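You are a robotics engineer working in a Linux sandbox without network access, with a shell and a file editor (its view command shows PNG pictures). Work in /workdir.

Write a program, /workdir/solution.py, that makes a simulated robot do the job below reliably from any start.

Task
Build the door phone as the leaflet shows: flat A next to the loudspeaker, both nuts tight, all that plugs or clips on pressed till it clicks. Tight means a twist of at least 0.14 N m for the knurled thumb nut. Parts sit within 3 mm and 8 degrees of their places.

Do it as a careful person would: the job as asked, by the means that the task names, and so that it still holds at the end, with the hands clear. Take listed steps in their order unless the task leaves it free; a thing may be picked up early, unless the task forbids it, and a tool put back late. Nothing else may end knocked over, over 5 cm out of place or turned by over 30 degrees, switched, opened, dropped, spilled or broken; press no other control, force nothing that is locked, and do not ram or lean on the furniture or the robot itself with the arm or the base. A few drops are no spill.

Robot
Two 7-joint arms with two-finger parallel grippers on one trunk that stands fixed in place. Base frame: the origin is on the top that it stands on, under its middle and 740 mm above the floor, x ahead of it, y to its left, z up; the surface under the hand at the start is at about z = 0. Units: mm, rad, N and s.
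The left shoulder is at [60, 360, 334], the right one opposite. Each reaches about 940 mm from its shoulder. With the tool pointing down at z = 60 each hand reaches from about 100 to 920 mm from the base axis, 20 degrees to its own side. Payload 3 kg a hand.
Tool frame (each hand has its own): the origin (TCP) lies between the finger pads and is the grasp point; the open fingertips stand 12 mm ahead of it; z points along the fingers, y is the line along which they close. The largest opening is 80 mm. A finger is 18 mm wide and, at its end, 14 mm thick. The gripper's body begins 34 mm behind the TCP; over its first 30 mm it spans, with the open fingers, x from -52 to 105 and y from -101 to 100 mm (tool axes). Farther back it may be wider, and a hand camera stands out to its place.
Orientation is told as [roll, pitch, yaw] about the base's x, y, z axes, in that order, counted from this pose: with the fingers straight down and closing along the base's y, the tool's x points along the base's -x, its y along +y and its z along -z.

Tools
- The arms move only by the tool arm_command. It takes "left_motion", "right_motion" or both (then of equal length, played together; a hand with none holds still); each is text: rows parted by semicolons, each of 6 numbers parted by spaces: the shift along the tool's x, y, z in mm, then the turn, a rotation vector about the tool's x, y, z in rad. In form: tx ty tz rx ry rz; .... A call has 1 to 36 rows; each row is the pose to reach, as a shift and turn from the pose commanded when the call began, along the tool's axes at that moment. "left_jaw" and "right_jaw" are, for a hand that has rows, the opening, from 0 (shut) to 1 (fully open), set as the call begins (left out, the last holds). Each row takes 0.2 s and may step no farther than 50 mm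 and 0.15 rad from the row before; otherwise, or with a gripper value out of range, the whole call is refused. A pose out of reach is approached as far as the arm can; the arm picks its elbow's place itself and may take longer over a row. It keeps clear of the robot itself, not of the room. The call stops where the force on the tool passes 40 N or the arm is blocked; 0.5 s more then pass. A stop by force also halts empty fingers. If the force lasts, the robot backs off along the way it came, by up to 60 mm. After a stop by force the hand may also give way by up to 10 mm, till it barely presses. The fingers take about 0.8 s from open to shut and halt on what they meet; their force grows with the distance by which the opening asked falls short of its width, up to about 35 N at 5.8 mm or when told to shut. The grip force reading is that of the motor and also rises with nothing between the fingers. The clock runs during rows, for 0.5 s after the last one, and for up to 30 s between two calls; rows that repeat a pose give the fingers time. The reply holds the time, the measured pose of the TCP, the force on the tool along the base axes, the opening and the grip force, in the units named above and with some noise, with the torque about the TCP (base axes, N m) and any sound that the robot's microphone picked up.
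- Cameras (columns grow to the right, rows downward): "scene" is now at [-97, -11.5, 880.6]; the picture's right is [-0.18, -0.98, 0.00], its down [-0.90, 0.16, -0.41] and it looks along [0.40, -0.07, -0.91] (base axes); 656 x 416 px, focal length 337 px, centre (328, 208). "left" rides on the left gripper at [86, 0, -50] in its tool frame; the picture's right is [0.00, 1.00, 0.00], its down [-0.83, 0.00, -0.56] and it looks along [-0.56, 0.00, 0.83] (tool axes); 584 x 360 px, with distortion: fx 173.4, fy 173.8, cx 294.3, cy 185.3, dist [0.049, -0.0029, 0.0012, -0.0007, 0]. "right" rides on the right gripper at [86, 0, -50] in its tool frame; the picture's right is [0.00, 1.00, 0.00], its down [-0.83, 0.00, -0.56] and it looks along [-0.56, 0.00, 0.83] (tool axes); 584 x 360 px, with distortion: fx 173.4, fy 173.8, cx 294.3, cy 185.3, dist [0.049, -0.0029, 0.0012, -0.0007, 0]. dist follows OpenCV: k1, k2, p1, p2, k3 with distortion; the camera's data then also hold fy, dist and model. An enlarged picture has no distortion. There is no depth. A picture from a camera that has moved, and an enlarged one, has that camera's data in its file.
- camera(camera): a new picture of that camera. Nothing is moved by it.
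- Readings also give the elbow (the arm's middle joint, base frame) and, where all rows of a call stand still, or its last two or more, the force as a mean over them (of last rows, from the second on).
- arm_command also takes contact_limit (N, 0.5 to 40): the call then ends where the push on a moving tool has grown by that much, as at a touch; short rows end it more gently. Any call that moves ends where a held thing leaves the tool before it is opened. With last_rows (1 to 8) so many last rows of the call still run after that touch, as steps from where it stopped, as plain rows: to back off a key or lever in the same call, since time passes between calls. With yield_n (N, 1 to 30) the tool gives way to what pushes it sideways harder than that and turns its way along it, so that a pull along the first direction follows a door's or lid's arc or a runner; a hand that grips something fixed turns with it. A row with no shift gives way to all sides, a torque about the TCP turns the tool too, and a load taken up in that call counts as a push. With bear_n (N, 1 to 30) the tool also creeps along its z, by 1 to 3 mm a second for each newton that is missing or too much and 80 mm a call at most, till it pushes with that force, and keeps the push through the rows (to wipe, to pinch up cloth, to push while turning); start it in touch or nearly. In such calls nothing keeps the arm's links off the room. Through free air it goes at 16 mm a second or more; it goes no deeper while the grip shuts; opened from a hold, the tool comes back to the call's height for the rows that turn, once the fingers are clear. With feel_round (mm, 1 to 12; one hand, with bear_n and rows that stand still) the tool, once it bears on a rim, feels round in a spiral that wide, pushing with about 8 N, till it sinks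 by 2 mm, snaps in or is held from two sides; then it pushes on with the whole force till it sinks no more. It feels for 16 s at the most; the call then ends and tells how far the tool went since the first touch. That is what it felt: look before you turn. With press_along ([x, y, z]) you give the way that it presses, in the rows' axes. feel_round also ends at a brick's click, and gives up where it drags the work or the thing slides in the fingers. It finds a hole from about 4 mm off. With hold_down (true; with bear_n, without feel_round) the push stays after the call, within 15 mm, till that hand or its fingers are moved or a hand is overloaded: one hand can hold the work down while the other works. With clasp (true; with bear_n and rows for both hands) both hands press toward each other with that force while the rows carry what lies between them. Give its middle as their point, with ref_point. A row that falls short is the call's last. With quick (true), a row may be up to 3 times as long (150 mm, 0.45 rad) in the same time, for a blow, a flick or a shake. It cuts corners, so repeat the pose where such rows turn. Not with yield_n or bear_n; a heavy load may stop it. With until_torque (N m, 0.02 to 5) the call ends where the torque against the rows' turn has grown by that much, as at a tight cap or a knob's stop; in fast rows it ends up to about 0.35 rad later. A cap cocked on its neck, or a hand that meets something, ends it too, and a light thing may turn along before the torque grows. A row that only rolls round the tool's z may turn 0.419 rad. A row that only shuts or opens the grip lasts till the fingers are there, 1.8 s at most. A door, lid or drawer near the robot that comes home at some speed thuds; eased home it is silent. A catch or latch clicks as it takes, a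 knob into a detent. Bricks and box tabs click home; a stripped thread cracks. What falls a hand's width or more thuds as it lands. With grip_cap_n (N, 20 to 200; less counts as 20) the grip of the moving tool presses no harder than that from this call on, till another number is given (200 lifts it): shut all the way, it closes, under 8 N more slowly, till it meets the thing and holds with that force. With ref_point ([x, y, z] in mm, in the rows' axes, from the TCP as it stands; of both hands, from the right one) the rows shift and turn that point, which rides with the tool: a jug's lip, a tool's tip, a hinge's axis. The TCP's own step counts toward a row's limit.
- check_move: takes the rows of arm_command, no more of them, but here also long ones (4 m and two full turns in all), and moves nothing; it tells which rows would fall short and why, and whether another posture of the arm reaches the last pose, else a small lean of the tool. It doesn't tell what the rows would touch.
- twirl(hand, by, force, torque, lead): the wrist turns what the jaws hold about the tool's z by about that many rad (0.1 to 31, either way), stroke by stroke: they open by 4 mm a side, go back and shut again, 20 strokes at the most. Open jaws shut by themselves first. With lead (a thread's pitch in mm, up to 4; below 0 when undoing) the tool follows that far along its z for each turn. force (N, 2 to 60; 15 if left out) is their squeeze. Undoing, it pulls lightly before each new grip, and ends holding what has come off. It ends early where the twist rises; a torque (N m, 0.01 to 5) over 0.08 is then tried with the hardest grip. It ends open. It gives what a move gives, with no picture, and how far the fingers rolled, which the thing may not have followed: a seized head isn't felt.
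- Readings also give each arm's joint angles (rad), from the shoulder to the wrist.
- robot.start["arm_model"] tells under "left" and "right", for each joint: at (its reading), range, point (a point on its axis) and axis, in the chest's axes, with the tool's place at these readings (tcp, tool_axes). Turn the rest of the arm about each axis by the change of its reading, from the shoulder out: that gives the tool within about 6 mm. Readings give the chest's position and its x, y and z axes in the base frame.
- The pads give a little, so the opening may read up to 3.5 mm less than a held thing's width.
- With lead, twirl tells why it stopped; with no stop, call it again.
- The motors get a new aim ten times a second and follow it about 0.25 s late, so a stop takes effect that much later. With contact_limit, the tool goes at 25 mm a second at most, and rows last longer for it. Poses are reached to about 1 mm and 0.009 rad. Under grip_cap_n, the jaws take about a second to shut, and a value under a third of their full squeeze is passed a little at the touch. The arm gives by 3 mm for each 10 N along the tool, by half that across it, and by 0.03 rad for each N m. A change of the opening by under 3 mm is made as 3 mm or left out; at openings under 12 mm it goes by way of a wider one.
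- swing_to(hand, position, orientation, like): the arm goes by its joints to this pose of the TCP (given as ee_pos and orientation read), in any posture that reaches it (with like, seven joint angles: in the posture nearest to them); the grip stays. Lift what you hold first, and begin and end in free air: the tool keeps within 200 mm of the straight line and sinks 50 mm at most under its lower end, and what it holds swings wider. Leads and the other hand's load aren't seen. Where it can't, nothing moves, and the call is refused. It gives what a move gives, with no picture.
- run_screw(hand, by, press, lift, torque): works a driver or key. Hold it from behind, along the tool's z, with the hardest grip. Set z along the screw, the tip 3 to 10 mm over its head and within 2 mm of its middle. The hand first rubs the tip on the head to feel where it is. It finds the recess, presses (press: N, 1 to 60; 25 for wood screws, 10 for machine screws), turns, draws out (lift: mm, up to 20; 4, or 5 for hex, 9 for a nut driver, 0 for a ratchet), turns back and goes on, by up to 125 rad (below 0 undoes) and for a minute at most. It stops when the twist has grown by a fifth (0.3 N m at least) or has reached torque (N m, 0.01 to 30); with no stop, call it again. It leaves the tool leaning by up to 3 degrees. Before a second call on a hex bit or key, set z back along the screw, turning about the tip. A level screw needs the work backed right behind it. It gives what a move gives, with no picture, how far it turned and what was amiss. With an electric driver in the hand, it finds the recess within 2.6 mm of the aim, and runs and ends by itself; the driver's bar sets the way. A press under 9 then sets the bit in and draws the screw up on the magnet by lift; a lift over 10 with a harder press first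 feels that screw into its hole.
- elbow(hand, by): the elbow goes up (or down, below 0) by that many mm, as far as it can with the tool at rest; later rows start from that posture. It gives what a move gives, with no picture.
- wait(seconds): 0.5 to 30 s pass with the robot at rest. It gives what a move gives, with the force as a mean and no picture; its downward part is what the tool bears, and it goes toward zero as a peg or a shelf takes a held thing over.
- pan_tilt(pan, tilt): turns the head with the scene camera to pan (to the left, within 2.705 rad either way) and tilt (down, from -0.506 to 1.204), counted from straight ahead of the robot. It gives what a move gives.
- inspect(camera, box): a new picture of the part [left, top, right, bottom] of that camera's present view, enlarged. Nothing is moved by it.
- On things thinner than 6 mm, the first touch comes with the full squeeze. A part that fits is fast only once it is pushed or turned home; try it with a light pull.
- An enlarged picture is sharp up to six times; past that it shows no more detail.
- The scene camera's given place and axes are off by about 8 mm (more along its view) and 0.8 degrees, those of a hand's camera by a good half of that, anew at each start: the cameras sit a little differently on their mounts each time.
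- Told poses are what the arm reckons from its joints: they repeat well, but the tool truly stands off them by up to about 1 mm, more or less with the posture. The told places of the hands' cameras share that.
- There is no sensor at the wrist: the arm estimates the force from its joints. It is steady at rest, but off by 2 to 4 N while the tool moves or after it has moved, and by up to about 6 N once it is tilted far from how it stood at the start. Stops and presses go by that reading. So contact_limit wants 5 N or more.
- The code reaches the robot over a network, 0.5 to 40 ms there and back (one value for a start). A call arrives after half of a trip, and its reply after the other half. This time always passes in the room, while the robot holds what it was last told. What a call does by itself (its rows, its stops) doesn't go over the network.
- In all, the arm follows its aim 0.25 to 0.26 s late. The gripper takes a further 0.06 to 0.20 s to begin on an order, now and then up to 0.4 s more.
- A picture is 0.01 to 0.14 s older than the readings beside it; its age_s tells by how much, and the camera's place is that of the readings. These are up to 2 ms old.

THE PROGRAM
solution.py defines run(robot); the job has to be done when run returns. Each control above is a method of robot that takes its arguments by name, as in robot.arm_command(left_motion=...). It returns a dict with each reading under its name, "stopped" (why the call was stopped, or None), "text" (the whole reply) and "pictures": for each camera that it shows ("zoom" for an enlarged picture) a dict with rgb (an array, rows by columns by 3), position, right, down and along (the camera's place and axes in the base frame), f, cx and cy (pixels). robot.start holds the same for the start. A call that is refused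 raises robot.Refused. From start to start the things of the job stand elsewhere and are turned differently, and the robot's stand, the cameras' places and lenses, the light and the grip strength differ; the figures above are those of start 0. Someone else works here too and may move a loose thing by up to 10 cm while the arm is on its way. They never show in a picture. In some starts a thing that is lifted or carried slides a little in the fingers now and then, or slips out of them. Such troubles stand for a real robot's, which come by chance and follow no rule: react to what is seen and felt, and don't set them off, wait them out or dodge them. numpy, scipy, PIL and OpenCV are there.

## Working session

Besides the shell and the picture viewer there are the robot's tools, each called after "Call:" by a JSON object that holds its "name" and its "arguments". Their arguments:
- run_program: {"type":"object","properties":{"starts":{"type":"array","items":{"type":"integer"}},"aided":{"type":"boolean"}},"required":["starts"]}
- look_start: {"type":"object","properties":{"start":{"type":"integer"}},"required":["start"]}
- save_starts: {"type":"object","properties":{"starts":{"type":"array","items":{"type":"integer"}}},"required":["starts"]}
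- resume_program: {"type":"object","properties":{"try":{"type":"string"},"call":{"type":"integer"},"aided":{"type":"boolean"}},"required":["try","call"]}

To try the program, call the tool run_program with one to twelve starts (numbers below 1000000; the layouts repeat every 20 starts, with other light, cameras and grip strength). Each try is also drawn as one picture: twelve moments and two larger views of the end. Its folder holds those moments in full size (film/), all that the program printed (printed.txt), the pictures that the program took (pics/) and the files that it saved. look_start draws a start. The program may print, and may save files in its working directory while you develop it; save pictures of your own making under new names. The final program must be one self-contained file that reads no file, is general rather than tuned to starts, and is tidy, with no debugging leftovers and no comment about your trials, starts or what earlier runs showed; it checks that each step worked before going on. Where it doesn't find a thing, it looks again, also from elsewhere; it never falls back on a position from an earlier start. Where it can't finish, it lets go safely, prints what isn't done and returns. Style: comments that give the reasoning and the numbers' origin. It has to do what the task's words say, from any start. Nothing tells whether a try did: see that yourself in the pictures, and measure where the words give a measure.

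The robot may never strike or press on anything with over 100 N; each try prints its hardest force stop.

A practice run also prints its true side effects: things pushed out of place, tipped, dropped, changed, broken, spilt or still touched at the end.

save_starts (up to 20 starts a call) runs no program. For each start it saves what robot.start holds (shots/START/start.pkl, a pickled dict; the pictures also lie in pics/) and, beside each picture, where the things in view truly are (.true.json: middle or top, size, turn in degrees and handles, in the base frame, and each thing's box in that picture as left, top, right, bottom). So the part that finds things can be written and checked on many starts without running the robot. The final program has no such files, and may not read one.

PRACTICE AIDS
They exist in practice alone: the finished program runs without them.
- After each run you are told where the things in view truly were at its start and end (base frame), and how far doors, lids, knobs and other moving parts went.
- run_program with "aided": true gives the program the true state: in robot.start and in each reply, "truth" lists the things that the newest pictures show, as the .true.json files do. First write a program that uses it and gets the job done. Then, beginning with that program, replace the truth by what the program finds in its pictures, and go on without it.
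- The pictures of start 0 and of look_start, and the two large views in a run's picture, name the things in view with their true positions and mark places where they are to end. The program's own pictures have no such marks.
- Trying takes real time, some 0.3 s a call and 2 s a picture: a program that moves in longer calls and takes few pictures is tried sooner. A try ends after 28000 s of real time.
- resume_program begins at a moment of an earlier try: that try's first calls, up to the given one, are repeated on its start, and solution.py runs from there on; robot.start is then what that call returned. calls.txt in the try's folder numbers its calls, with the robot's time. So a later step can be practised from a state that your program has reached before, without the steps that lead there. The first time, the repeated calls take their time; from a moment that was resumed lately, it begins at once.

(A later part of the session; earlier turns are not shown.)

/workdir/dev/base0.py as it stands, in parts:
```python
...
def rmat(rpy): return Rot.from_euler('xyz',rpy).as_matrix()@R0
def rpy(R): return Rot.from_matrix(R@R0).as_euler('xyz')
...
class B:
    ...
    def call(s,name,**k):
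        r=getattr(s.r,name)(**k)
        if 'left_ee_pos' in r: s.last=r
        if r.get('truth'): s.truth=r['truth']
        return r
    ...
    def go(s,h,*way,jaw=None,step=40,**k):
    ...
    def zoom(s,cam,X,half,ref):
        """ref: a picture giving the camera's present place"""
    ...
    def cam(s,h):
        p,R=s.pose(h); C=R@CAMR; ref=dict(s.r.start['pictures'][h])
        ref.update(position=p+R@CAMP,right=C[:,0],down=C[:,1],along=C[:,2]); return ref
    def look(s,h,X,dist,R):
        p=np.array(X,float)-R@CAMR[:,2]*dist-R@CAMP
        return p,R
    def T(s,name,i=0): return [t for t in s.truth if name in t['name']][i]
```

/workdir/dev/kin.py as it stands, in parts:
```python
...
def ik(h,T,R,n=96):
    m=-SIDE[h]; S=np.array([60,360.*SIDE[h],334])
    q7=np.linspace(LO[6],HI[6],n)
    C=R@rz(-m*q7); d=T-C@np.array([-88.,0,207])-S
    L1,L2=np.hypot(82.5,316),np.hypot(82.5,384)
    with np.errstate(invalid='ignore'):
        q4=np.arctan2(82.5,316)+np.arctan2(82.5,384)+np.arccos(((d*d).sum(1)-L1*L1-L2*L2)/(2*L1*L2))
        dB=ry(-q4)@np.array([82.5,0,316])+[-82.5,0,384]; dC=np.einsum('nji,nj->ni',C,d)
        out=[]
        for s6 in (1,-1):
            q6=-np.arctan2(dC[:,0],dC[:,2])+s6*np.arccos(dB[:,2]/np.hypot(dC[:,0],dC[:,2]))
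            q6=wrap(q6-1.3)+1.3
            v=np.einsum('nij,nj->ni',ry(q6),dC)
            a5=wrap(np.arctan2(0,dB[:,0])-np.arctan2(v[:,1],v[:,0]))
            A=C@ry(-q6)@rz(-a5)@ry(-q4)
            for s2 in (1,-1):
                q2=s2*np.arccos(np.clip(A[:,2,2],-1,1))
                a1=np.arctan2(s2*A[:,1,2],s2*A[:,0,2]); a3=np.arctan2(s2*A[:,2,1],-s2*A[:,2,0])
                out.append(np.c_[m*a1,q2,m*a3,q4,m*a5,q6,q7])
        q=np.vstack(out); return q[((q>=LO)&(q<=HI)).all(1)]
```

View /workdir/v/a.png

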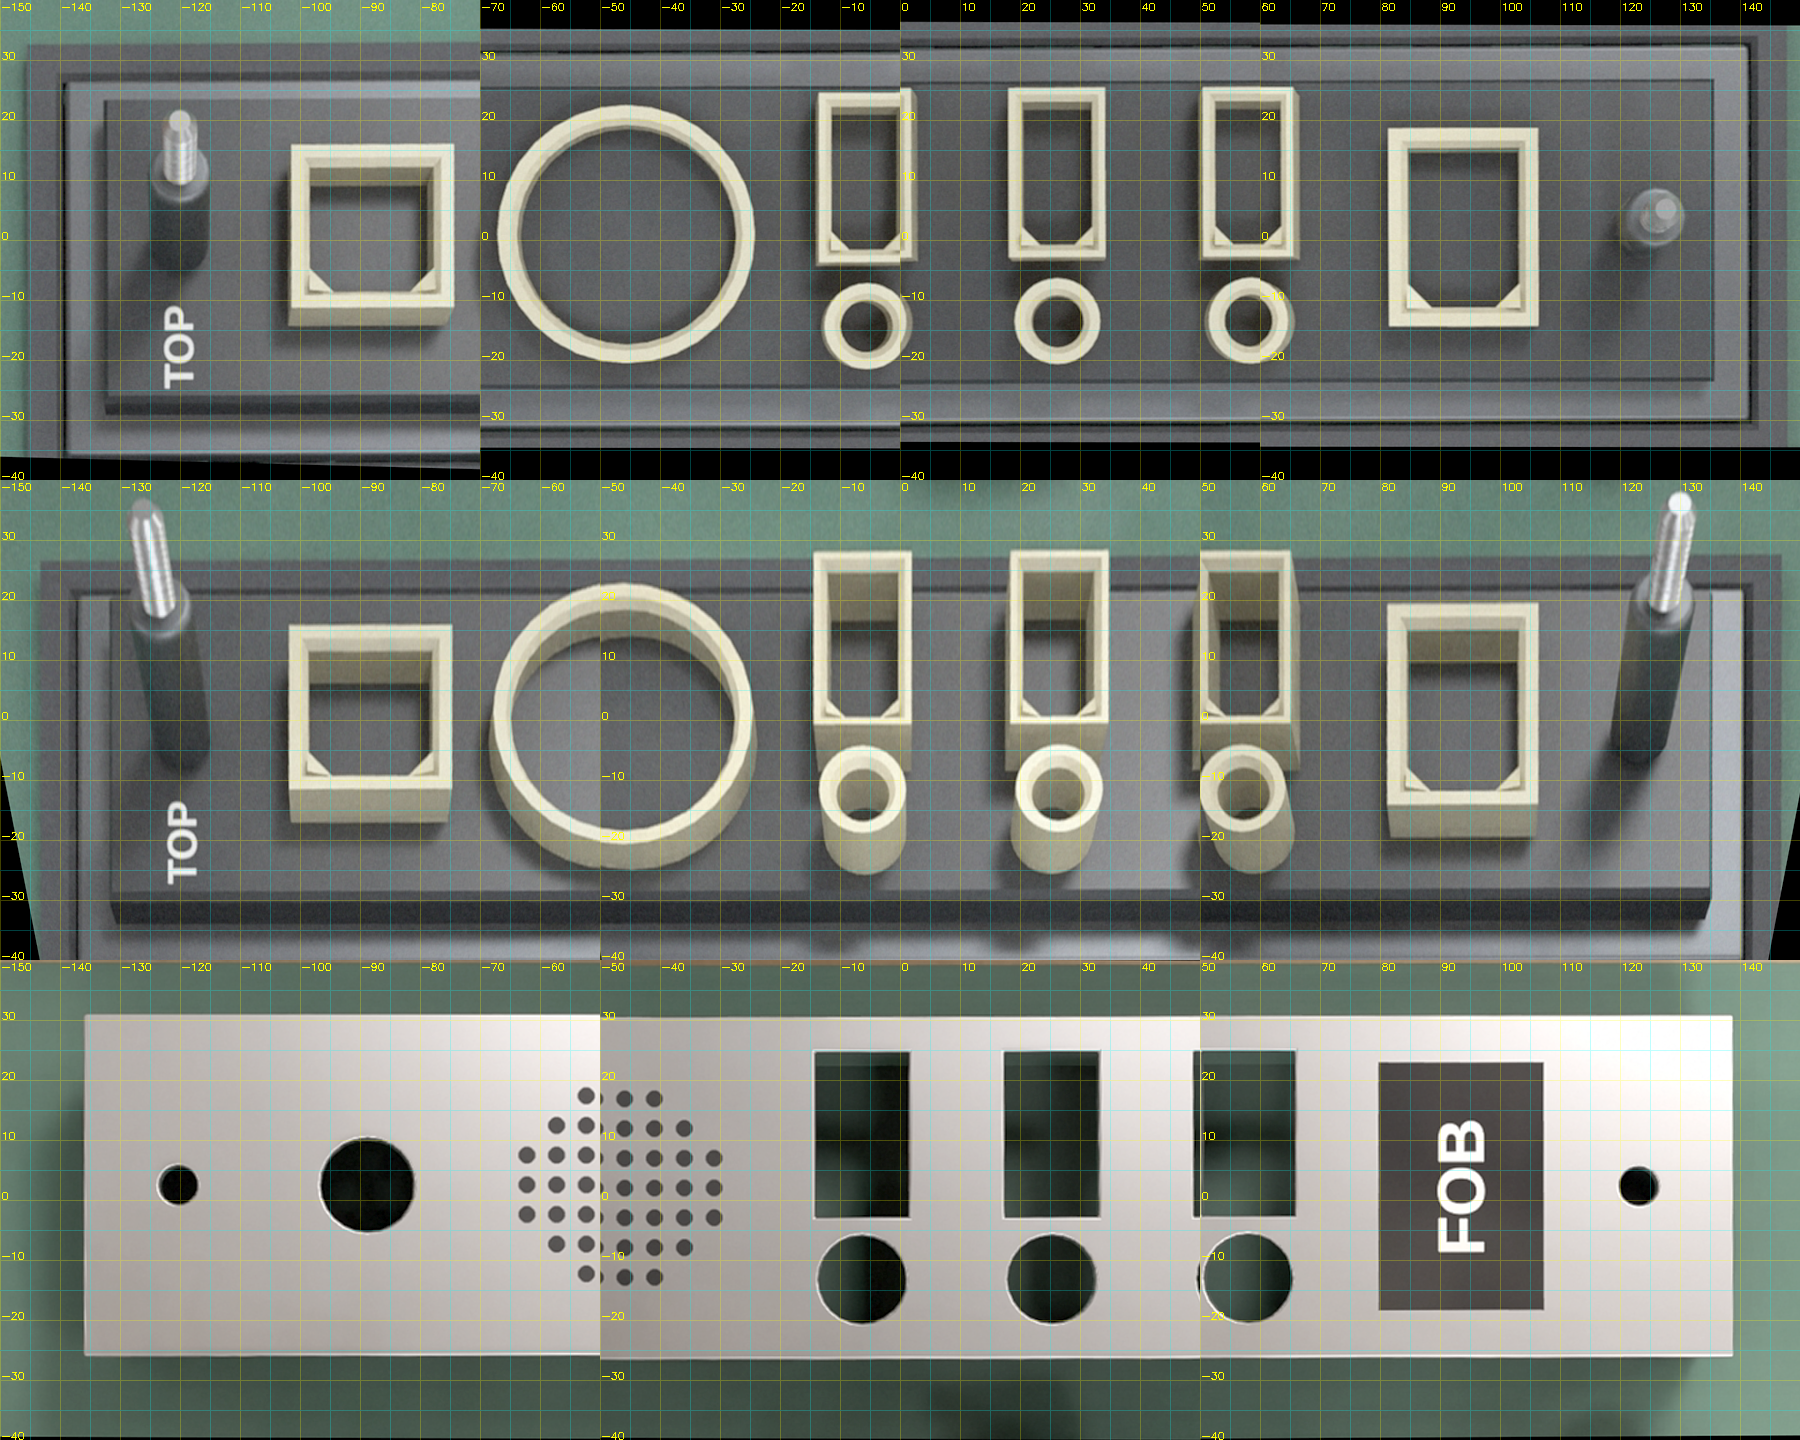

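```bash
cd /workdir; mkdir -p src; cat > src/a_geom.py <<'EOF'
import itertools

import cv2
import numpy as np
from scipy.spatial.transform import Rotation

# ---------------------------------------------------------------------------
# Poses: 4 x 4 matrices, mm and rad
# ---------------------------------------------------------------------------

EX, EY, EZ = np.eye(3)
DOWN = np.diag([-1.0, 1.0, -1.0])  # the tool's axes at orientation [0, 0, 0]


def pose(position=(0, 0, 0), axes=None):
    result = np.eye(4)
    result[:3, 3] = position
    if axes is not None:
        result[:3, :3] = axes
    return result


def turn(vector):
    return Rotation.from_rotvec(vector).as_matrix()


def turn_vector(axes):
    return Rotation.from_matrix(axes).as_rotvec()


def inverse(frame):
    return pose(-frame[:3, :3].T @ frame[:3, 3], frame[:3, :3].T)


def place(frame, points):
    return np.asarray(points, float) @ frame[:3, :3].T + frame[:3, 3]


def shifted(frame, shift):
    return pose(frame[:3, 3] + shift, frame[:3, :3])


def nudged(frame, step):
    """The frame after a shift and a turn along its own axes."""
    return frame @ pose(step[:3], turn(step[3:]))


def step_between(start, end):
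    relative = inverse(start) @ end
    return np.r_[relative[:3, 3], turn_vector(relative[:3, :3])]


def unit(vector):
    return vector / np.maximum(np.linalg.norm(vector, axis=-1, keepdims=True), 1e-9)


def angle_between(a, b):
    return np.arccos(np.clip(unit(a) @ unit(b), -1, 1))


def shortest_turn(a, b):
    """The least rotation that takes direction a to direction b."""
    axis = np.cross(a, b)
    if np.linalg.norm(axis) < 1e-6:
        axis = np.cross(a, EX if abs(a[0]) < 0.9 else EY)
    return turn(unit(axis) * angle_between(a, b))


def frame_along(z, y_hint):
    x = unit(np.cross(y_hint, z))
    return np.c_[x, np.cross(unit(z), x), unit(z)]


# ---------------------------------------------------------------------------
# Shapes: outlines swept along z, with sample points on edges and faces
# ---------------------------------------------------------------------------


def ring(diameter, z, at=(0, 0), sides=24):
    angle = np.arange(sides) * 2 * np.pi / sides
    return np.c_[at[0] + diameter / 2 * np.cos(angle),
                 at[1] + diameter / 2 * np.sin(angle), np.full(sides, float(z))]


def rect(width, length, z, at=(0, 0)):
    corners = np.array([[1, 1], [-1, 1], [-1, -1], [1, -1]]) * [width / 2, length / 2]
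    return np.c_[corners + at, np.full(4, float(z))]


def sweep(*items):
    """Faces between successive outlines: outline, colour, outline, ...

    The outlines run anticlockwise and follow the surface from below, up the
    outside and in over the top. A colour at either end closes that end.
    Returns a list of (corners, colour).
    """
    faces = []
    for i, colour in enumerate(items):
        if not isinstance(colour, str):
            continue
        if i == 0:
            faces.append((items[1][::-1], colour))
        elif i == len(items) - 1:
            faces.append((items[-2], colour))
        else:
            low, high = items[i - 1], items[i + 1]
            for k in range(len(low)):
                faces.append((np.array([low[k - 1], low[k], high[k], high[k - 1]]), colour))
    return faces


class Shape:
    """A surface of flat convex faces, and what a camera sees of it."""

    def __init__(self, faces, spacing=1.0):
        triangles, self.colours, edges = [], [], {}
        for corners, colour in faces:
            normal = unit(np.cross(corners, np.roll(corners, -1, 0)).sum(0))
            for k in range(len(corners)):
                ends = corners[k - 1], corners[k]
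                key = frozenset(tuple(np.round(end, 3)) for end in ends)
                edges.setdefault(key, (ends, []))[1].append((normal, colour))
                if k >= 2:
                    triangles.append(corners[[0, k - 1, k]])
                    self.colours.append(colour)
        self.triangles = np.array(triangles)
        self.colours = np.array(self.colours)
        self.corners = np.unique(self.triangles.reshape(-1, 3), axis=0)
        self.radius = np.linalg.norm(self.corners, axis=1).max()

        self.ends = np.array([ends for ends, _ in edges.values()])
        sides = [(met[0], met[-1], len(met)) for _, met in edges.values()]
        normals = np.array([[a[0], b[0]] for a, b, _ in sides])
        # Facets of a round wall (15 degrees apart) show only as its outline.
        crease = np.array([count == 1 or a[1] != b[1] or a[0] @ b[0] < 0.8
                           for a, b, count in sides])
        run = self.ends[:, 1] - self.ends[:, 0]
        length = np.linalg.norm(run, axis=1)
        counts = np.maximum(1, np.round(length / spacing)).astype(int)
        self.edge = np.repeat(np.arange(len(counts)), counts)
        self.share = np.concatenate([(np.arange(n) + 0.5) / n for n in counts])
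        self.points = self.ends[self.edge, 0] + self.share[:, None] * run[self.edge]
        self.tangents = unit(run)[self.edge]
        self.normals, self.crease = normals[self.edge], crease[self.edge]
        self.weights = (length / counts / spacing)[self.edge]

    def hits(self, eye, targets):
        """First face on the ray from eye to each target: (share of the way, index)."""
        a = self.triangles[:, 0] - eye
        b, c = self.triangles[:, 1] - eye, self.triangles[:, 2] - eye
        normal = np.cross(b - a, c - a)
        depth = (a * normal).sum(1)
        front = np.flatnonzero(depth < 0)
        a, b, c, rays = a[front], b[front], c[front], targets - eye
        inside = ((rays @ np.cross(a, b).T <= 0) & (rays @ np.cross(b, c).T <= 0)
                  & (rays @ np.cross(c, a).T <= 0))
        share = np.where(inside, depth[front] / np.minimum(rays @ normal[front].T, -1e-9), np.inf)
        first = share.argmin(1)
        return share[np.arange(len(rays)), first], front[first]

    def hides(self, eye, targets, slack=0.4):
        return self.hits(eye, targets)[0] < 1 - slack / np.linalg.norm(targets - eye, axis=1)

    def visible_edges(self, eye):
        facing = np.einsum("nij,nj->ni", self.normals, eye - self.points) > 0
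        shown = np.flatnonzero(np.where(self.crease, facing.any(1), facing[:, 0] != facing[:, 1]))
        return shown[~self.hides(eye, self.points[shown])]
EOF
cat > src/b_fit.py <<'EOF'


# ---------------------------------------------------------------------------
# Pictures, and fitting a shape's edges to them
# ---------------------------------------------------------------------------


class View:
    """A picture with its camera's frame (x right, y down, z along the view)."""

    def __init__(self, picture, frame):
        self.rgb = np.ascontiguousarray(picture["rgb"]).astype(np.float32)
        self.frame = frame
        self.focal = np.array([picture["f"], picture.get("fy", picture["f"])])
        # The told centre counts from the picture's edge, arrays from the first pixel's middle.
        self.centre = np.array([picture["cx"], picture["cy"]]) - 0.5
        self.bend = picture.get("dist", (0, 0))[:2]
        self.size = np.array(self.rgb.shape[1::-1])
        self.screens = []  # (shape, frame) of things that may stand in the way

    @property
    def eye(self):
        return self.frame[:3, 3]

    def project(self, points):
        local = (points - self.eye) @ self.frame[:3, :3]
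        flat = local[..., :2] / np.maximum(local[..., 2:], 1.0)
        spread = np.minimum((flat ** 2).sum(-1, keepdims=True), 8.0)
        return self.centre + self.focal * flat * (1 + spread * (self.bend[0] + spread * self.bend[1]))

    def inside(self, pixels, margin=0):
        return ((pixels >= margin) & (pixels <= self.size - 1 - margin)).all(-1)

    def scale(self, point):
        """Pixels a millimetre at that point."""
        return self.focal[0] / max((point - self.eye) @ self.frame[:3, 2], 1.0)

    def sample(self, pixels):
        pixels = pixels.astype(np.float32)
        return cv2.remap(self.rgb, pixels[..., 0], pixels[..., 1], cv2.INTER_LINEAR,
                         borderMode=cv2.BORDER_REPLICATE)

    def clear(self, points):
        """Which of these points the picture shows."""
        shown = self.inside(self.project(points), 3)
        for shape, frame in self.screens:
            back = inverse(frame)
            shown &= ~shape.hides(place(back, self.eye), place(back, points))
        return shown


class EdgeMatch:
    """For each visible edge point of a shape, the steps in the picture across that edge."""

    CHOICES = 3

    def __init__(self, shape, frame, view, reach):
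        self.view = view
        index = shape.visible_edges(place(inverse(frame), view.eye))
        self.index = index = index[view.clear(place(frame, shape.points[index]))]
        self.points, self.weights = shape.points[index], shape.weights[index]
        if not len(index):
            return
        self.scale = view.scale(place(frame, self.points.mean(0)))
        self.pixels = view.project(place(frame, self.points))
        along = view.project(place(frame, self.points + shape.tangents[index])) - self.pixels
        self.weights = self.weights * np.minimum(np.linalg.norm(along, axis=1) / self.scale, 1)
        along = unit(along)
        self.across = along[:, ::-1] * [1, -1]
        span = int(reach * self.scale) + 3
        offsets = np.arange(-span, span + 1)
        line = self.pixels[:, None] + offsets[:, None] * self.across[:, None]
        # Averaging along the edge takes out the grain.
        gap = np.clip(self.scale / 4, 0.7, 2.0)
        profile = sum(view.sample(line + k * gap * along[:, None]) for k in (-2, -1, 0, 1, 2)) / 5
        # Steps are taken against the local brightness, as dark parts have faint edges.
        slope = np.linalg.norm((profile[:, 2:] - profile[:, :-2])
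                               / (profile[:, 2:] + profile[:, :-2] + 60), axis=2)
        before, here, after = slope[:, :-2], slope[:, 1:-1], slope[:, 2:]
        peaks = np.where((here >= before) & (here > after), here, 0)
        best = np.argsort(-peaks, axis=1)[:, :self.CHOICES]
        before, here, after, peaks = (np.take_along_axis(x, best, 1) for x in (before, here, after, peaks))
        fine = 0.5 * (before - after) / np.minimum(before - 2 * here + after, -1e-9)
        self.offsets = offsets[2:-2][best] + np.clip(fine, -0.5, 0.5)
        # Grain gives steps up to about 0.025; from 0.1 on an edge is beyond doubt.
        self.strengths = np.clip((peaks - 0.025) / 0.075, 0, 1)

    def moved(self, world):
        """How far, in mm across the edge, the points have moved in the picture."""
        return ((self.view.project(world) - self.pixels) * self.across).sum(-1) / self.scale

    def misses(self, world, tolerance):
        """Distance in mm from each point to its likeliest step, and the trust in that."""
        tolerance = max(tolerance, 0.7 / self.scale)
        miss = self.offsets / self.scale - self.moved(world)[:, None]
        trust = self.strengths / (1 + (miss / tolerance) ** 2) ** 2
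        rows, best = np.arange(len(miss)), trust.argmax(1)
        return miss[rows, best], trust[rows, best] * self.weights


def fit_edges(shape, frame, views, leeway, reaches=(2.5, 1.2, 0.7)):
    """Move the frame till the shape's edges lie on the pictures' edges.

    leeway is a 6 x 6 information matrix that holds the frame near its first
    value. Returns the frame, the share of edges found, and their information.
    """
    first, found, gained = frame, 0.0, np.zeros((6, 6))
    probes = np.diag([0.05] * 3 + [0.002] * 3)
    for reach in reaches:
        matches = [EdgeMatch(shape, frame, view, reach) for view in views]
        matches = [match for match in matches if len(match.index) > 5]
        if not matches:
            return first, 0.0, gained
        slopes = [np.stack([m.moved(place(nudged(frame, probe), m.points)) / probe.sum()
                            for probe in probes], 1) for m in matches]
        for tolerance in reach * np.array([0.8, 0.6, 0.45, 0.35]):
            gained, pull = np.zeros((6, 6)), leeway @ step_between(frame, first)
            for match, slope in zip(matches, slopes):
                miss, trust = match.misses(place(frame, match.points), tolerance)
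                # Neighbouring points err alike, so each counts as good to 0.3 mm or 2 px only.
                weighted = slope.T * trust / max(0.3, 2 / match.scale) ** 2
                gained += weighted @ slope
                pull += weighted @ miss
            frame = nudged(frame, np.linalg.solve(gained + leeway, pull))
    found = (sum(m.misses(place(frame, m.points), 0.6)[1].sum() for m in matches)
             / sum(m.weights.sum() for m in matches))
    return frame, found, gained


def leeway(frame, axes, shifts, turns):
    """Information matrix for expected errors (mm, rad) along the given axes."""
    local = np.kron(np.eye(2), frame[:3, :3].T @ axes)
    return local @ np.diag(1 / np.r_[shifts, turns] ** 2) @ local.T
EOF
cat > dev/dims.py <<'EOF'
import sys,pickle; sys.path.insert(0,'/workdir/dev')
exec(open('/workdir/src/a_geom.py').read()+open('/workdir/src/b_fit.py').read())
def told(p):
    U,_,V=np.linalg.svd(np.c_[p['right'],p['down'],p['along']]); return pose(p['position'],U@V)
def draw(view,items,s=2,g=1.4):
    im=cv2.resize(np.clip(255*(view.rgb[...,::-1]/255)**(1/g),0,255).astype(np.uint8),None,fx=s,fy=s,interpolation=cv2.INTER_CUBIC)
    for shape,frame in items:
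        i=shape.visible_edges(place(inverse(frame),view.eye)); P=place(frame,shape.points[i]); P=P[view.clear(P)]
        for u,v in (view.project(P)+.5)*s-.5: cv2.circle(im,(int(u*16),int(v*16)),12,(255,0,255),-1,cv2.LINE_AA,4)
    return im
def fit_dims(make,dims,free,obs,reaches=(2,1.2,0.8,0.6),sig=2.0,loose=(3,0.03)):
    """obs: list of [view, frame]; every view has its own pose nudge"""
    d0=dict(dims)
    for reach in reaches:
        sh=make(**dims)
        for o in obs: o[1]=fit_edges(sh,o[1],[o[0]],leeway(o[1],np.eye(3),[loose[0]]*3,[loose[1]]*3),(reach,))[0]
        ms=[EdgeMatch(sh,o[1],o[0],reach) for o in obs]
        dP=[]
        for k in free:
            s2=make(**{**dims,k:dims[k]+0.01}); E=s2.ends[sh.edge]; dP.append((E[:,0]+sh.share[:,None]*(E[:,1]-E[:,0])-sh.points)/0.01)
        dP=np.array(dP); n=len(free); x=np.zeros(n+6*len(obs)); probes=np.diag([0.05]*3+[0.002]*3)
        for tol in reach*np.array([.8,.6,.45,.35,.3]):
            H=np.diag(np.r_[np.ones(n)/sig**2,np.tile([1/loose[0]**2]*3+[1/loose[1]**2]*3,len(obs))]); g=-H@x
            for j,(m,o) in enumerate(zip(ms,obs)):
                F=nudged(o[1],x[n+6*j:n+6*j+6]); P=m.points+np.tensordot(x[:n],dP[:,m.index],1); b=m.moved(place(F,P))
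                J=np.zeros((len(P),len(x)))
                for k in range(n): J[:,k]=(m.moved(place(F,P+0.01*dP[k,m.index]))-b)/0.01
                for k in range(6): J[:,n+6*j+k]=(m.moved(place(nudged(F,probes[k]),P))-b)/probes[k,k]
                r,w=m.misses(place(F,P),tol); W=J.T*w/0.09; H+=W@J; g+=W@r
            x+=np.linalg.solve(H,g)
        for i,k in enumerate(free): dims[k]+=x[i]
        for j,o in enumerate(obs): o[1]=nudged(o[1],x[n+6*j:n+6*j+6])
    sd=np.sqrt(np.diag(np.linalg.inv(H)))
    print(' '.join('%s=%.2f(%.2f)'%(k,dims[k],sd[i]) for i,k in enumerate(free)))
    return dims
YAW=lambda d: turn(EZ*np.radians(d))
EOF
cat > dev/d_chassis.py <<'EOF'
from dims import *
S=pickle.load(open('/workdir/runs/004_start0/shots_a.pkl','rb'))
def chassis(z0,z1,W1,L1,cx,cw,ci,cz,sx,so,si,sz,p0,p1,p2,py,pw,pl,pi,pj,pz,by,bo,bi,bz,fx,fw,fl,fi,fj,fz,tx,td,tz,ud,uz,ch,cl,cj):
    f=sweep(rect(284,66,0),'dark',rect(284,66,z0),'dark')+sweep(rect(W1,L1,z0),'dark',rect(W1,L1,z1),'dark')
    def sock(o,a,b,z,at):
        return sweep(o(*a,z1,at),'cream',o(*a,z,at),'cream',o(*[x+2*ch for x in b],z,at),'cream',o(*b,z-ch*1.5,at),'cream',o(*b,z1,at))
    f+=sock(rect,(cw,cl),(ci,cj),cz,(cx,0))+sock(ring,(so,),(si,),sz,(sx,0))+sock(rect,(fw,fl),(fi,fj),fz,(fx,0))
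    for x in (p0,p1,p2): f+=sock(rect,(pw,pl),(pi,pj),pz,(x,py))+sock(ring,(bo,),(bi,),bz,(x,by))
    for x in (-tx,tx): f+=sweep(ring(td,z1,(x,0)),'dark',ring(td,tz,(x,0)),'dark')+sweep(ring(ud,tz,(x,0)),'steel',ring(ud,uz-2,(x,0)),'steel',ring(ud-2,uz,(x,0)),'steel')
    return Shape(f)
d=dict(z0=4,z1=9,W1=270,L1=52,cx=-90,cw=27,cl=27,ci=20.6,cj=20.6,cz=15,sx=-47,so=43,si=36.6,sz=15,p0=-6,p1=26,p2=58,py=9,pw=16,pl=28,pi=11,pj=23,pz=17,by=-15.5,bo=14,bi=8,bz=17,fx=93,fw=25,fl=33,fi=18.6,fj=26.6,fz=16,tx=122,td=9,tz=31,ud=5,uz=42,ch=1)
F=pose([291.5,-70,9],YAW(-90))
obs=[[View(p,told(p)),F] for X,p in S[12:19]]
d=fit_dims(chassis,d,[k for k in d if k not in('tx',)],obs,(2,1.2,.8,.6,.5))
for o in obs: print(np.round(step_between(F,o[1]),3))
sh=chassis(**d)
cv2.imwrite('/workdir/v/a.png',np.vstack([np.hstack([draw(obs[i][0],[(sh,obs[i][1])],1.6)[::-1,::-1] for i in r]) for r in ((1,4),(5,6))]))
EOF
cd dev; time python3 d_chassis.py
```

```text
z0=2.86(0.04) z1=7.95(0.05) W1=269.18(0.07) L1=52.05(0.03) cx=-91.32(0.05) cw=24.72(0.10) cl=25.61(0.10) ci=22.86(0.09) cj=21.07(0.08) cz=14.06(0.07) sx=-48.40(0.06) so=42.84(0.06) si=38.34(0.05) sz=13.86(0.06) p0=-8.65(0.06) p1=23.53(0.05) p2=55.78(0.05) py=9.31(0.03) pw=16.11(0.03) pl=28.33(0.04) pi=11.61(0.03) pj=23.48(0.05) pz=15.37(0.07) by=-15.40(0.03) bo=14.31(0.03) bi=8.53(0.05) bz=16.86(0.08) fx=91.98(0.04) fw=25.13(0.06) fl=33.00(0.08) fi=18.63(0.07) fj=28.53(0.08) fz=14.93(0.07) td=9.51(0.07) tz=29.74(0.12) ud=5.02(0.08) uz=41.44(0.14) ch=-0.00(0.01)
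[ 1.164  1.78  -0.142  0.008  0.008  0.007]
[ 3.042e+00  1.280e-01  8.900e-01  3.200e-02 -9.000e-03  1.000e-03]
[ 2.507  0.631  0.712  0.009 -0.003  0.003]
[ 1.738  0.573  0.635  0.004 -0.002  0.003]
[ 1.638e+00 -1.443e+00  3.689e+00  1.000e-02 -1.000e-03  0.000e+00]
[ 2.412 -0.508  2.875  0.017 -0.004  0.   ]
[ 1.658  0.284  1.903  0.02  -0.003  0.002]
real	0m12.980s
user	0m16.560s
sys	0m0.606s
```

View /workdir/v/a.png

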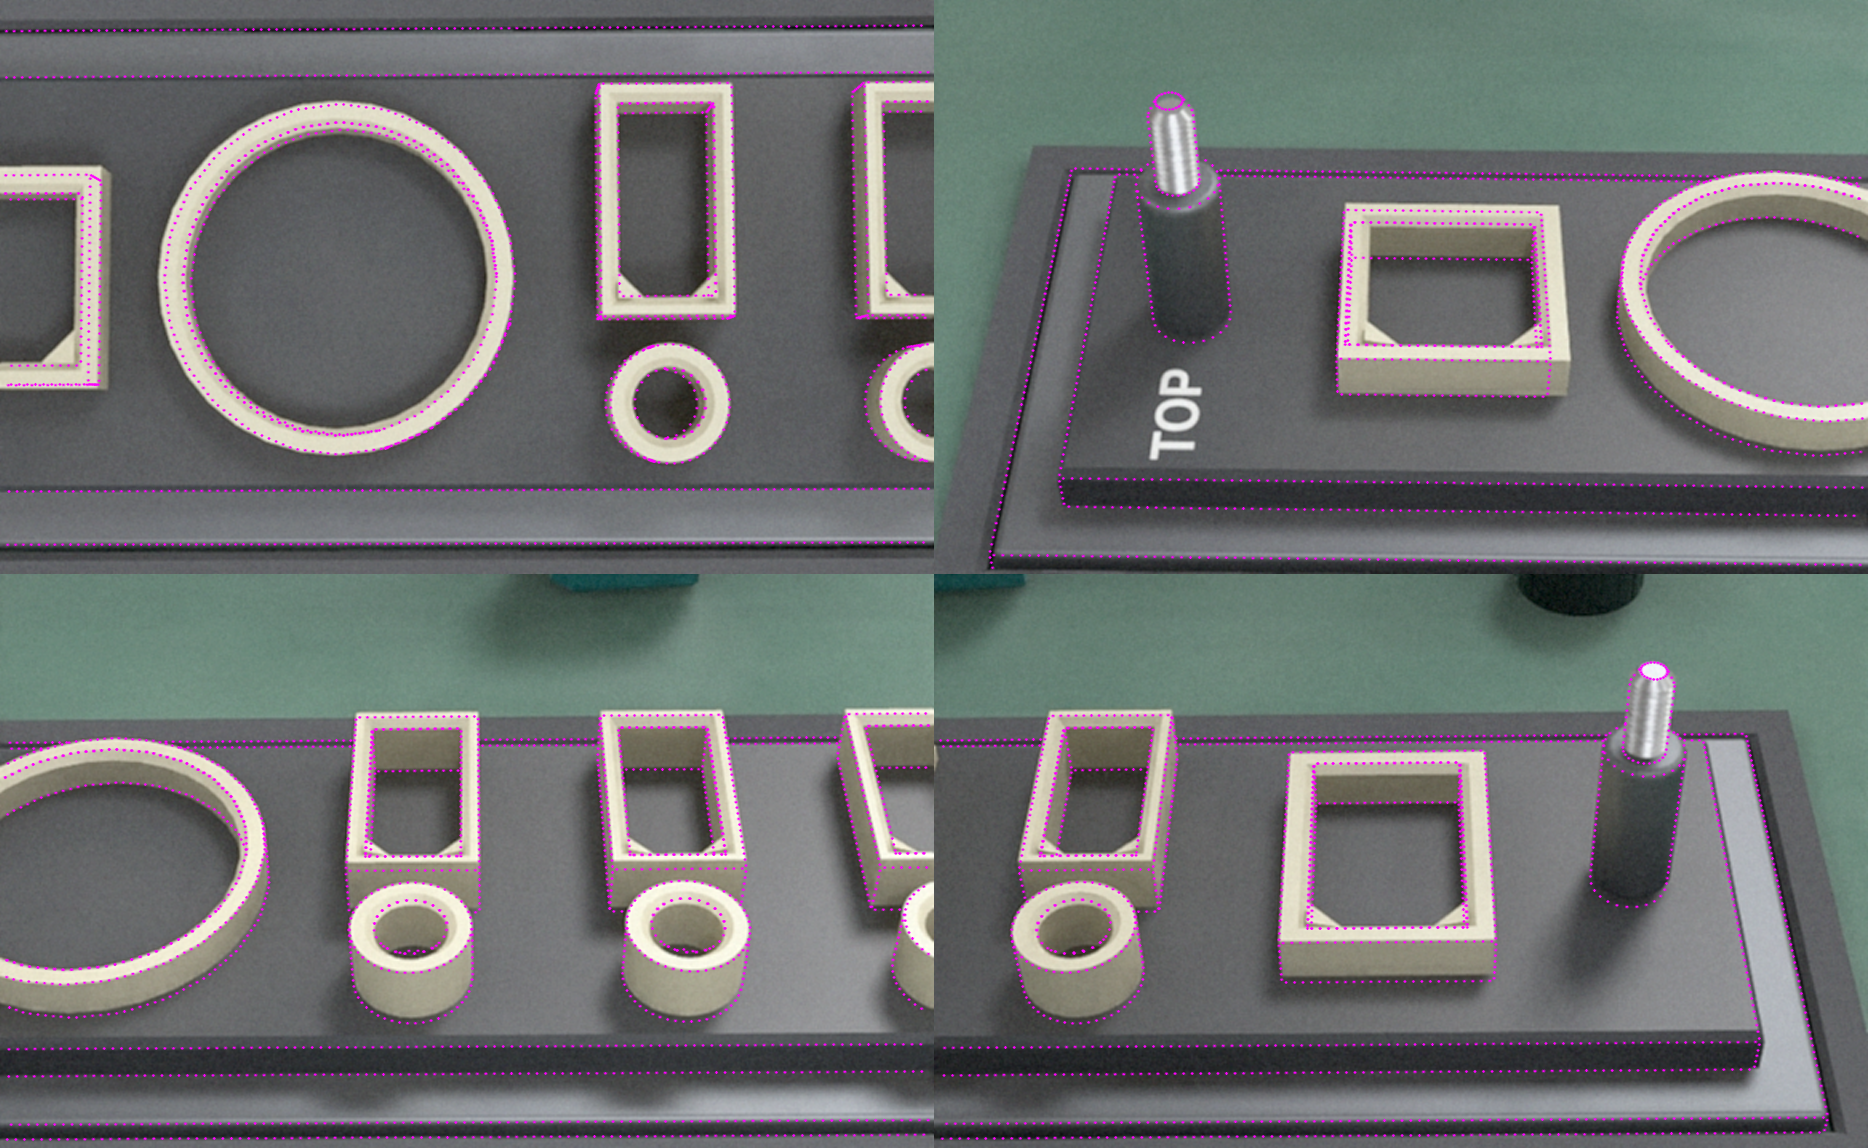

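```bash
cd /workdir; cat >> dev/base0.py <<'EOF'
import kin
def natural(h,p,R,cur=None):
    Q=kin.ik(h,np.array(p,float),R,240)
    if not len(Q): return None
    m=np.minimum(Q-kin.LO,kin.HI-Q)
    c=Q[:,2]**2+0.5*Q[:,4]**2+0.3*Q[:,0]**2+(np.maximum(0,0.3-m)**2).sum(1)*20
    if cur is not None: c+=0.1*((Q-cur)**2).sum(1)
    return Q[c.argmin()]
def swing(s,h,p,R,verbose=True):
    q=natural(h,p,R,np.array(s.last[h+'_joint angles']))
    try:
        r=s.call('swing_to',hand=h,position=[float(x) for x in p],orientation=[float(x) for x in rpy(R)],**({} if q is None else dict(like=[float(x) for x in q])))
        if verbose: print('swing',h,np.round(p),'like',None if q is None else np.round(q,2),'got',np.round(r[h+'_joint angles'],2),'err',np.round(s.pose(h)[0]-p,1),r['time_s'],r['stopped'])
        return r
    except s.r.Refused as e: print('REFUSED',h,p,e)
B.swing=swing
def notes(r): return [l for l in r['text'].split('\n') if not l.startswith(('left_','right_','chest','head','time')) and 'joints allow' not in l]
EOF
cat > solution.py <<'EOF'
import sys; sys.path.insert(0,'/workdir/dev')
from base0 import *
def run(robot):
    b=B(robot); shots=[]
    def shot(h,X,half):
        z=b.zoom(h,X,half,b.cam(h)); shots.append((z,{k:v for k,v in b.last.items() if k not in('pictures','text','truth')}))
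    b.swing('left',[400,330,300],rmat([0,0,0]))
    P=np.array([350,-60,200.])
    b.swing('right',P,rmat([0,0,-np.pi/2]))
    # left camera looks along -y, level
    Rl=rmat([0,0,0]); Rl=Rot.from_rotvec([0,0,-np.pi/2]).as_matrix()@Rot.from_rotvec([0,-0.974,0]).as_matrix()@Rl
    p,R=b.look('left',P+[0,0,30],330,Rl); b.swing('left',p,R)
    shot('left',P+[0,0,50],100); shot('left',P+[0,0,15],40)
    b.go('right',(P,rmat([0,0,0])),jaw=0.3)
    shot('left',P+[0,0,50],100); shot('left',P+[0,0,15],40)
    b.go('right',(P,rmat([0,0,np.pi/2])))
    shot('left',P+[0,0,50],100); shot('left',P+[0,0,10],28)
    b.go('right',(P,rmat([0,0,np.pi/2+0.9])),jaw=0.8)
    shot('left',P+[0,0,50],100); shot('left',P+[0,0,10],28)
    b.call('camera',camera='right')
    # fine positioning test
    for d in ([0.5,0,0],[1,0,0],[0,0.5,0],[0,0.5,0],[0,-1,0],[0,0,0.5],[0,0,-0.5],[-2,0,0],[0,0,0],[0,0,0]):
        p0,R0_=b.pose('right'); r=b.call('arm_command',right_motion=' '.join(map(str,d))+' 0 0 0'); p1,R1=b.pose('right')
        print(d,np.round(R0_.T@(p1-p0),2),r['right_orientation'],r['time_s'])
    pickle.dump(shots,open('shots_b.pkl','wb'))
EOF
```

```text
(no output)
```

Call:
{"name": "run_program", "arguments": {"starts": [0]}}

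```text
start 0: the program ran to its end; ended at 25 s after 25 calls; force stops 0; side effects: none; picture: runs/006_start0/film.png
truly, at the start (base frame, mm): round loudspeaker middle [256.0, 124.0, 17.0], turned 19.0 degrees; red name plate middle [303.0, -411.0, 22.0], turned -109.0 degrees; teal name plate middle [369.0, -93.0, 22.0], turned -175.0 degrees; door phone cover middle [425.0, -70.0, 24.0], turned -90.0 degrees; camera module middle [164.0, 95.0, 15.0], turned 136.0 degrees; fob reader middle [159.0, 175.0, 10.0], turned 102.0 degrees; steel bell push middle [352.0, -262.0, 16.0], turned 127.0 degrees; steel bell push middle [391.0, -353.0, 16.0], turned -91.0 degrees; knurled thumb nut middle [366.0, -192.0, 17.0], turned 179.0 degrees; knurled thumb nut middle [380.0, -313.0, 17.0], turned -34.0 degrees; lens bezel middle [304.0, -495.0, 6.0], turned 120.0 degrees; rain hood middle [383.0, 243.0, 35.0], turned -55.0 degrees; door phone leaflet middle [583.0, -70.0, 133.0], turned -90.0 degrees; green job board middle [340.0, -70.0, 9.0], turned -90.0 degrees; door phone chassis middle [290.0, -70.0, 30.0], turned -90.0 degrees
truly, at the end (base frame, mm): round loudspeaker middle [256.0, 124.0, 17.0], turned 19.0 degrees; red name plate middle [303.0, -411.0, 22.0], turned -109.0 degrees; yellow name plate middle [243.0, -424.0, 22.0], turned -115.0 degrees; teal name plate middle [369.0, -93.0, 22.0], turned -175.0 degrees; door phone cover middle [425.0, -70.0, 24.0], turned -90.0 degrees; camera module middle [164.0, 95.0, 15.0], turned 136.0 degrees; fob reader middle [159.0, 175.0, 10.0], turned 102.0 degrees; steel bell push middle [352.0, -262.0, 16.0], turned 127.0 degrees; steel bell push middle [391.0, -353.0, 16.0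], turned -91.0 degrees; knurled thumb nut middle [366.0, -192.0, 17.0], turned 179.0 degrees; knurled thumb nut middle [380.0, -313.0, 17.0], turned -34.0 degrees; lens bezel middle [304.0, -495.0, 6.0], turned 120.0 degrees; rain hood middle [383.0, 243.0, 35.0], turned -55.0 degrees; door phone chassis middle [290.0, -70.0, 30.0], turned -90.0 degrees; green job board middle [340.0, -70.0, 9.0], turned -90.0 degrees; door phone leaflet middle [583.0, -70.0, 133.0], turned -90.0 degrees
swing left [400 330 300] like [ 0.09 -0.62 -0.    2.75 -0.    1.02  0.09] got [ 0.09 -0.62  0.    2.75 -0.    1.01  0.09] err [0.  0.6 0.1] 2.3 None
swing right [350. -60. 200.] like [-0.44 -0.52  1.29  2.6   0.71  0.83  1.86] got [-0.43 -0.5   1.28  2.6   0.68  0.82  1.88] err [-0.2  0.3  0. ] 5.8 None
swing left [350. 180. 273.] like [ 0.23 -0.6  -0.05  2.95  1.19  1.03 -2.19] got [ 0.25 -0.6  -0.07  2.95  1.19  1.01 -2.19] err [ 0.  -0.3 -0. ] 9.5 None
go right [350. -60. 200.] err [ 0.  -0.4  0.3] [ 0.003 -0.003 -0.002] None F [-0.7, 0.9, -0.1] w 24.4 t 12.8
go right [350. -60. 200.] err [ 0.3  0.  -0.2] [ 0.    -0.002  0.003] None F [-0.4, -0.8, -0.4] w 24.4 t 15.9
go right [350. -60. 200.] err [ 0.   0.2 -0.5] [-0.004  0.006  0.004] None F [-1.1, 1.1, 0.3] w 64.5 t 17.9
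[0.5, 0, 0] [-0.   0.  -0.1] [0.007, -0.002, 2.469] 18.6
[1, 0, 0] [ 1.44  0.52 -0.3 ] [0.007, -0.002, 2.469] 19.3
[0, 0.5, 0] [-0.14 -0.02  0.  ] [0.007, -0.002, 2.469] 20.0
[0, 0.5, 0] [0.76 0.8  0.3 ] [0.007, -0.002, 2.469] 20.7
[0, -1, 0] [-0.67 -1.   -0.11] [0.007, -0.002, 2.469] 21.5
[0, 0, 0.5] [0. 0. 0.] [0.007, -0.002, 2.469] 22.2
[0, 0, -0.5] [0. 0. 0.] [0.007, -0.002, 2.469] 22.9
[-2, 0, 0] [-2.2  -0.03 -0.2 ] [0.007, 0.0, 2.471] 23.6
[0, 0, 0] [ 0.3  -0.11  0.1 ] [0.007, -0.002, 2.469] 24.3
[0, 0, 0] [0. 0. 0.] [0.007, -0.002, 2.469] 25.0
```

```bash
cd /workdir; head -8 runs/006*/printed.txt;  python3 -c "
import sys; sys.path.insert(0,'dev')
from rect import *
S=pickle.load(open('runs/006_start0/shots_b.pkl','rb'))
ims=[]
for i in (0,2,4,6):
    p,r=S[i]; ims.append(rect(p,r['right_ee_pos'],[-1,0,0],[0,0,1],(-125,125),(-30,140),2,10))
im2=[]
for i in (1,3,5,7):
    p,r=S[i]; im2.append(rect(p,r['right_ee_pos'],[-1,0,0],[0,0,1],(-50,50),(-20,50),10,5)); print(r['right_gripper_width'])
cv2.imwrite('v/a.png',np.vstack([np.hstack(ims),np.hstack(im2[:2]),np.hstack(im2[2:])]))
"
```

```text
swing left [400 330 300] like [ 0.09 -0.62 -0.    2.75 -0.    1.02  0.09] got [ 0.09 -0.62  0.    2.75 -0.    1.01  0.09] err [0.  0.6 0.1] 2.3 None
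swing right [350. -60. 200.] like [-0.44 -0.52  1.29  2.6   0.71  0.83  1.86] got [-0.43 -0.5   1.28  2.6   0.68  0.82  1.88] err [-0.2  0.3  0. ] 5.8 None
swing left [350. 180. 273.] like [ 0.23 -0.6  -0.05  2.95  1.19  1.03 -2.19] got [ 0.25 -0.6  -0.07  2.95  1.19  1.01 -2.19] err [ 0.  -0.3 -0. ] 9.5 None
go right [350. -60. 200.] err [ 0.  -0.4  0.3] [ 0.003 -0.003 -0.002] None F [-0.7, 0.9, -0.1] w 24.4 t 12.8
go right [350. -60. 200.] err [ 0.3  0.  -0.2] [ 0.    -0.002  0.003] None F [-0.4, -0.8, -0.4] w 24.4 t 15.9
go right [350. -60. 200.] err [ 0.   0.2 -0.5] [-0.004  0.006  0.004] None F [-1.1, 1.1, 0.3] w 64.5 t 17.9
[0.5, 0, 0] [-0.   0.  -0.1] [0.007, -0.002, 2.469] 18.6
[1, 0, 0] [ 1.44  0.52 -0.3 ] [0.007, -0.002, 2.469] 19.3
80.1
24.4
24.4
64.5
```

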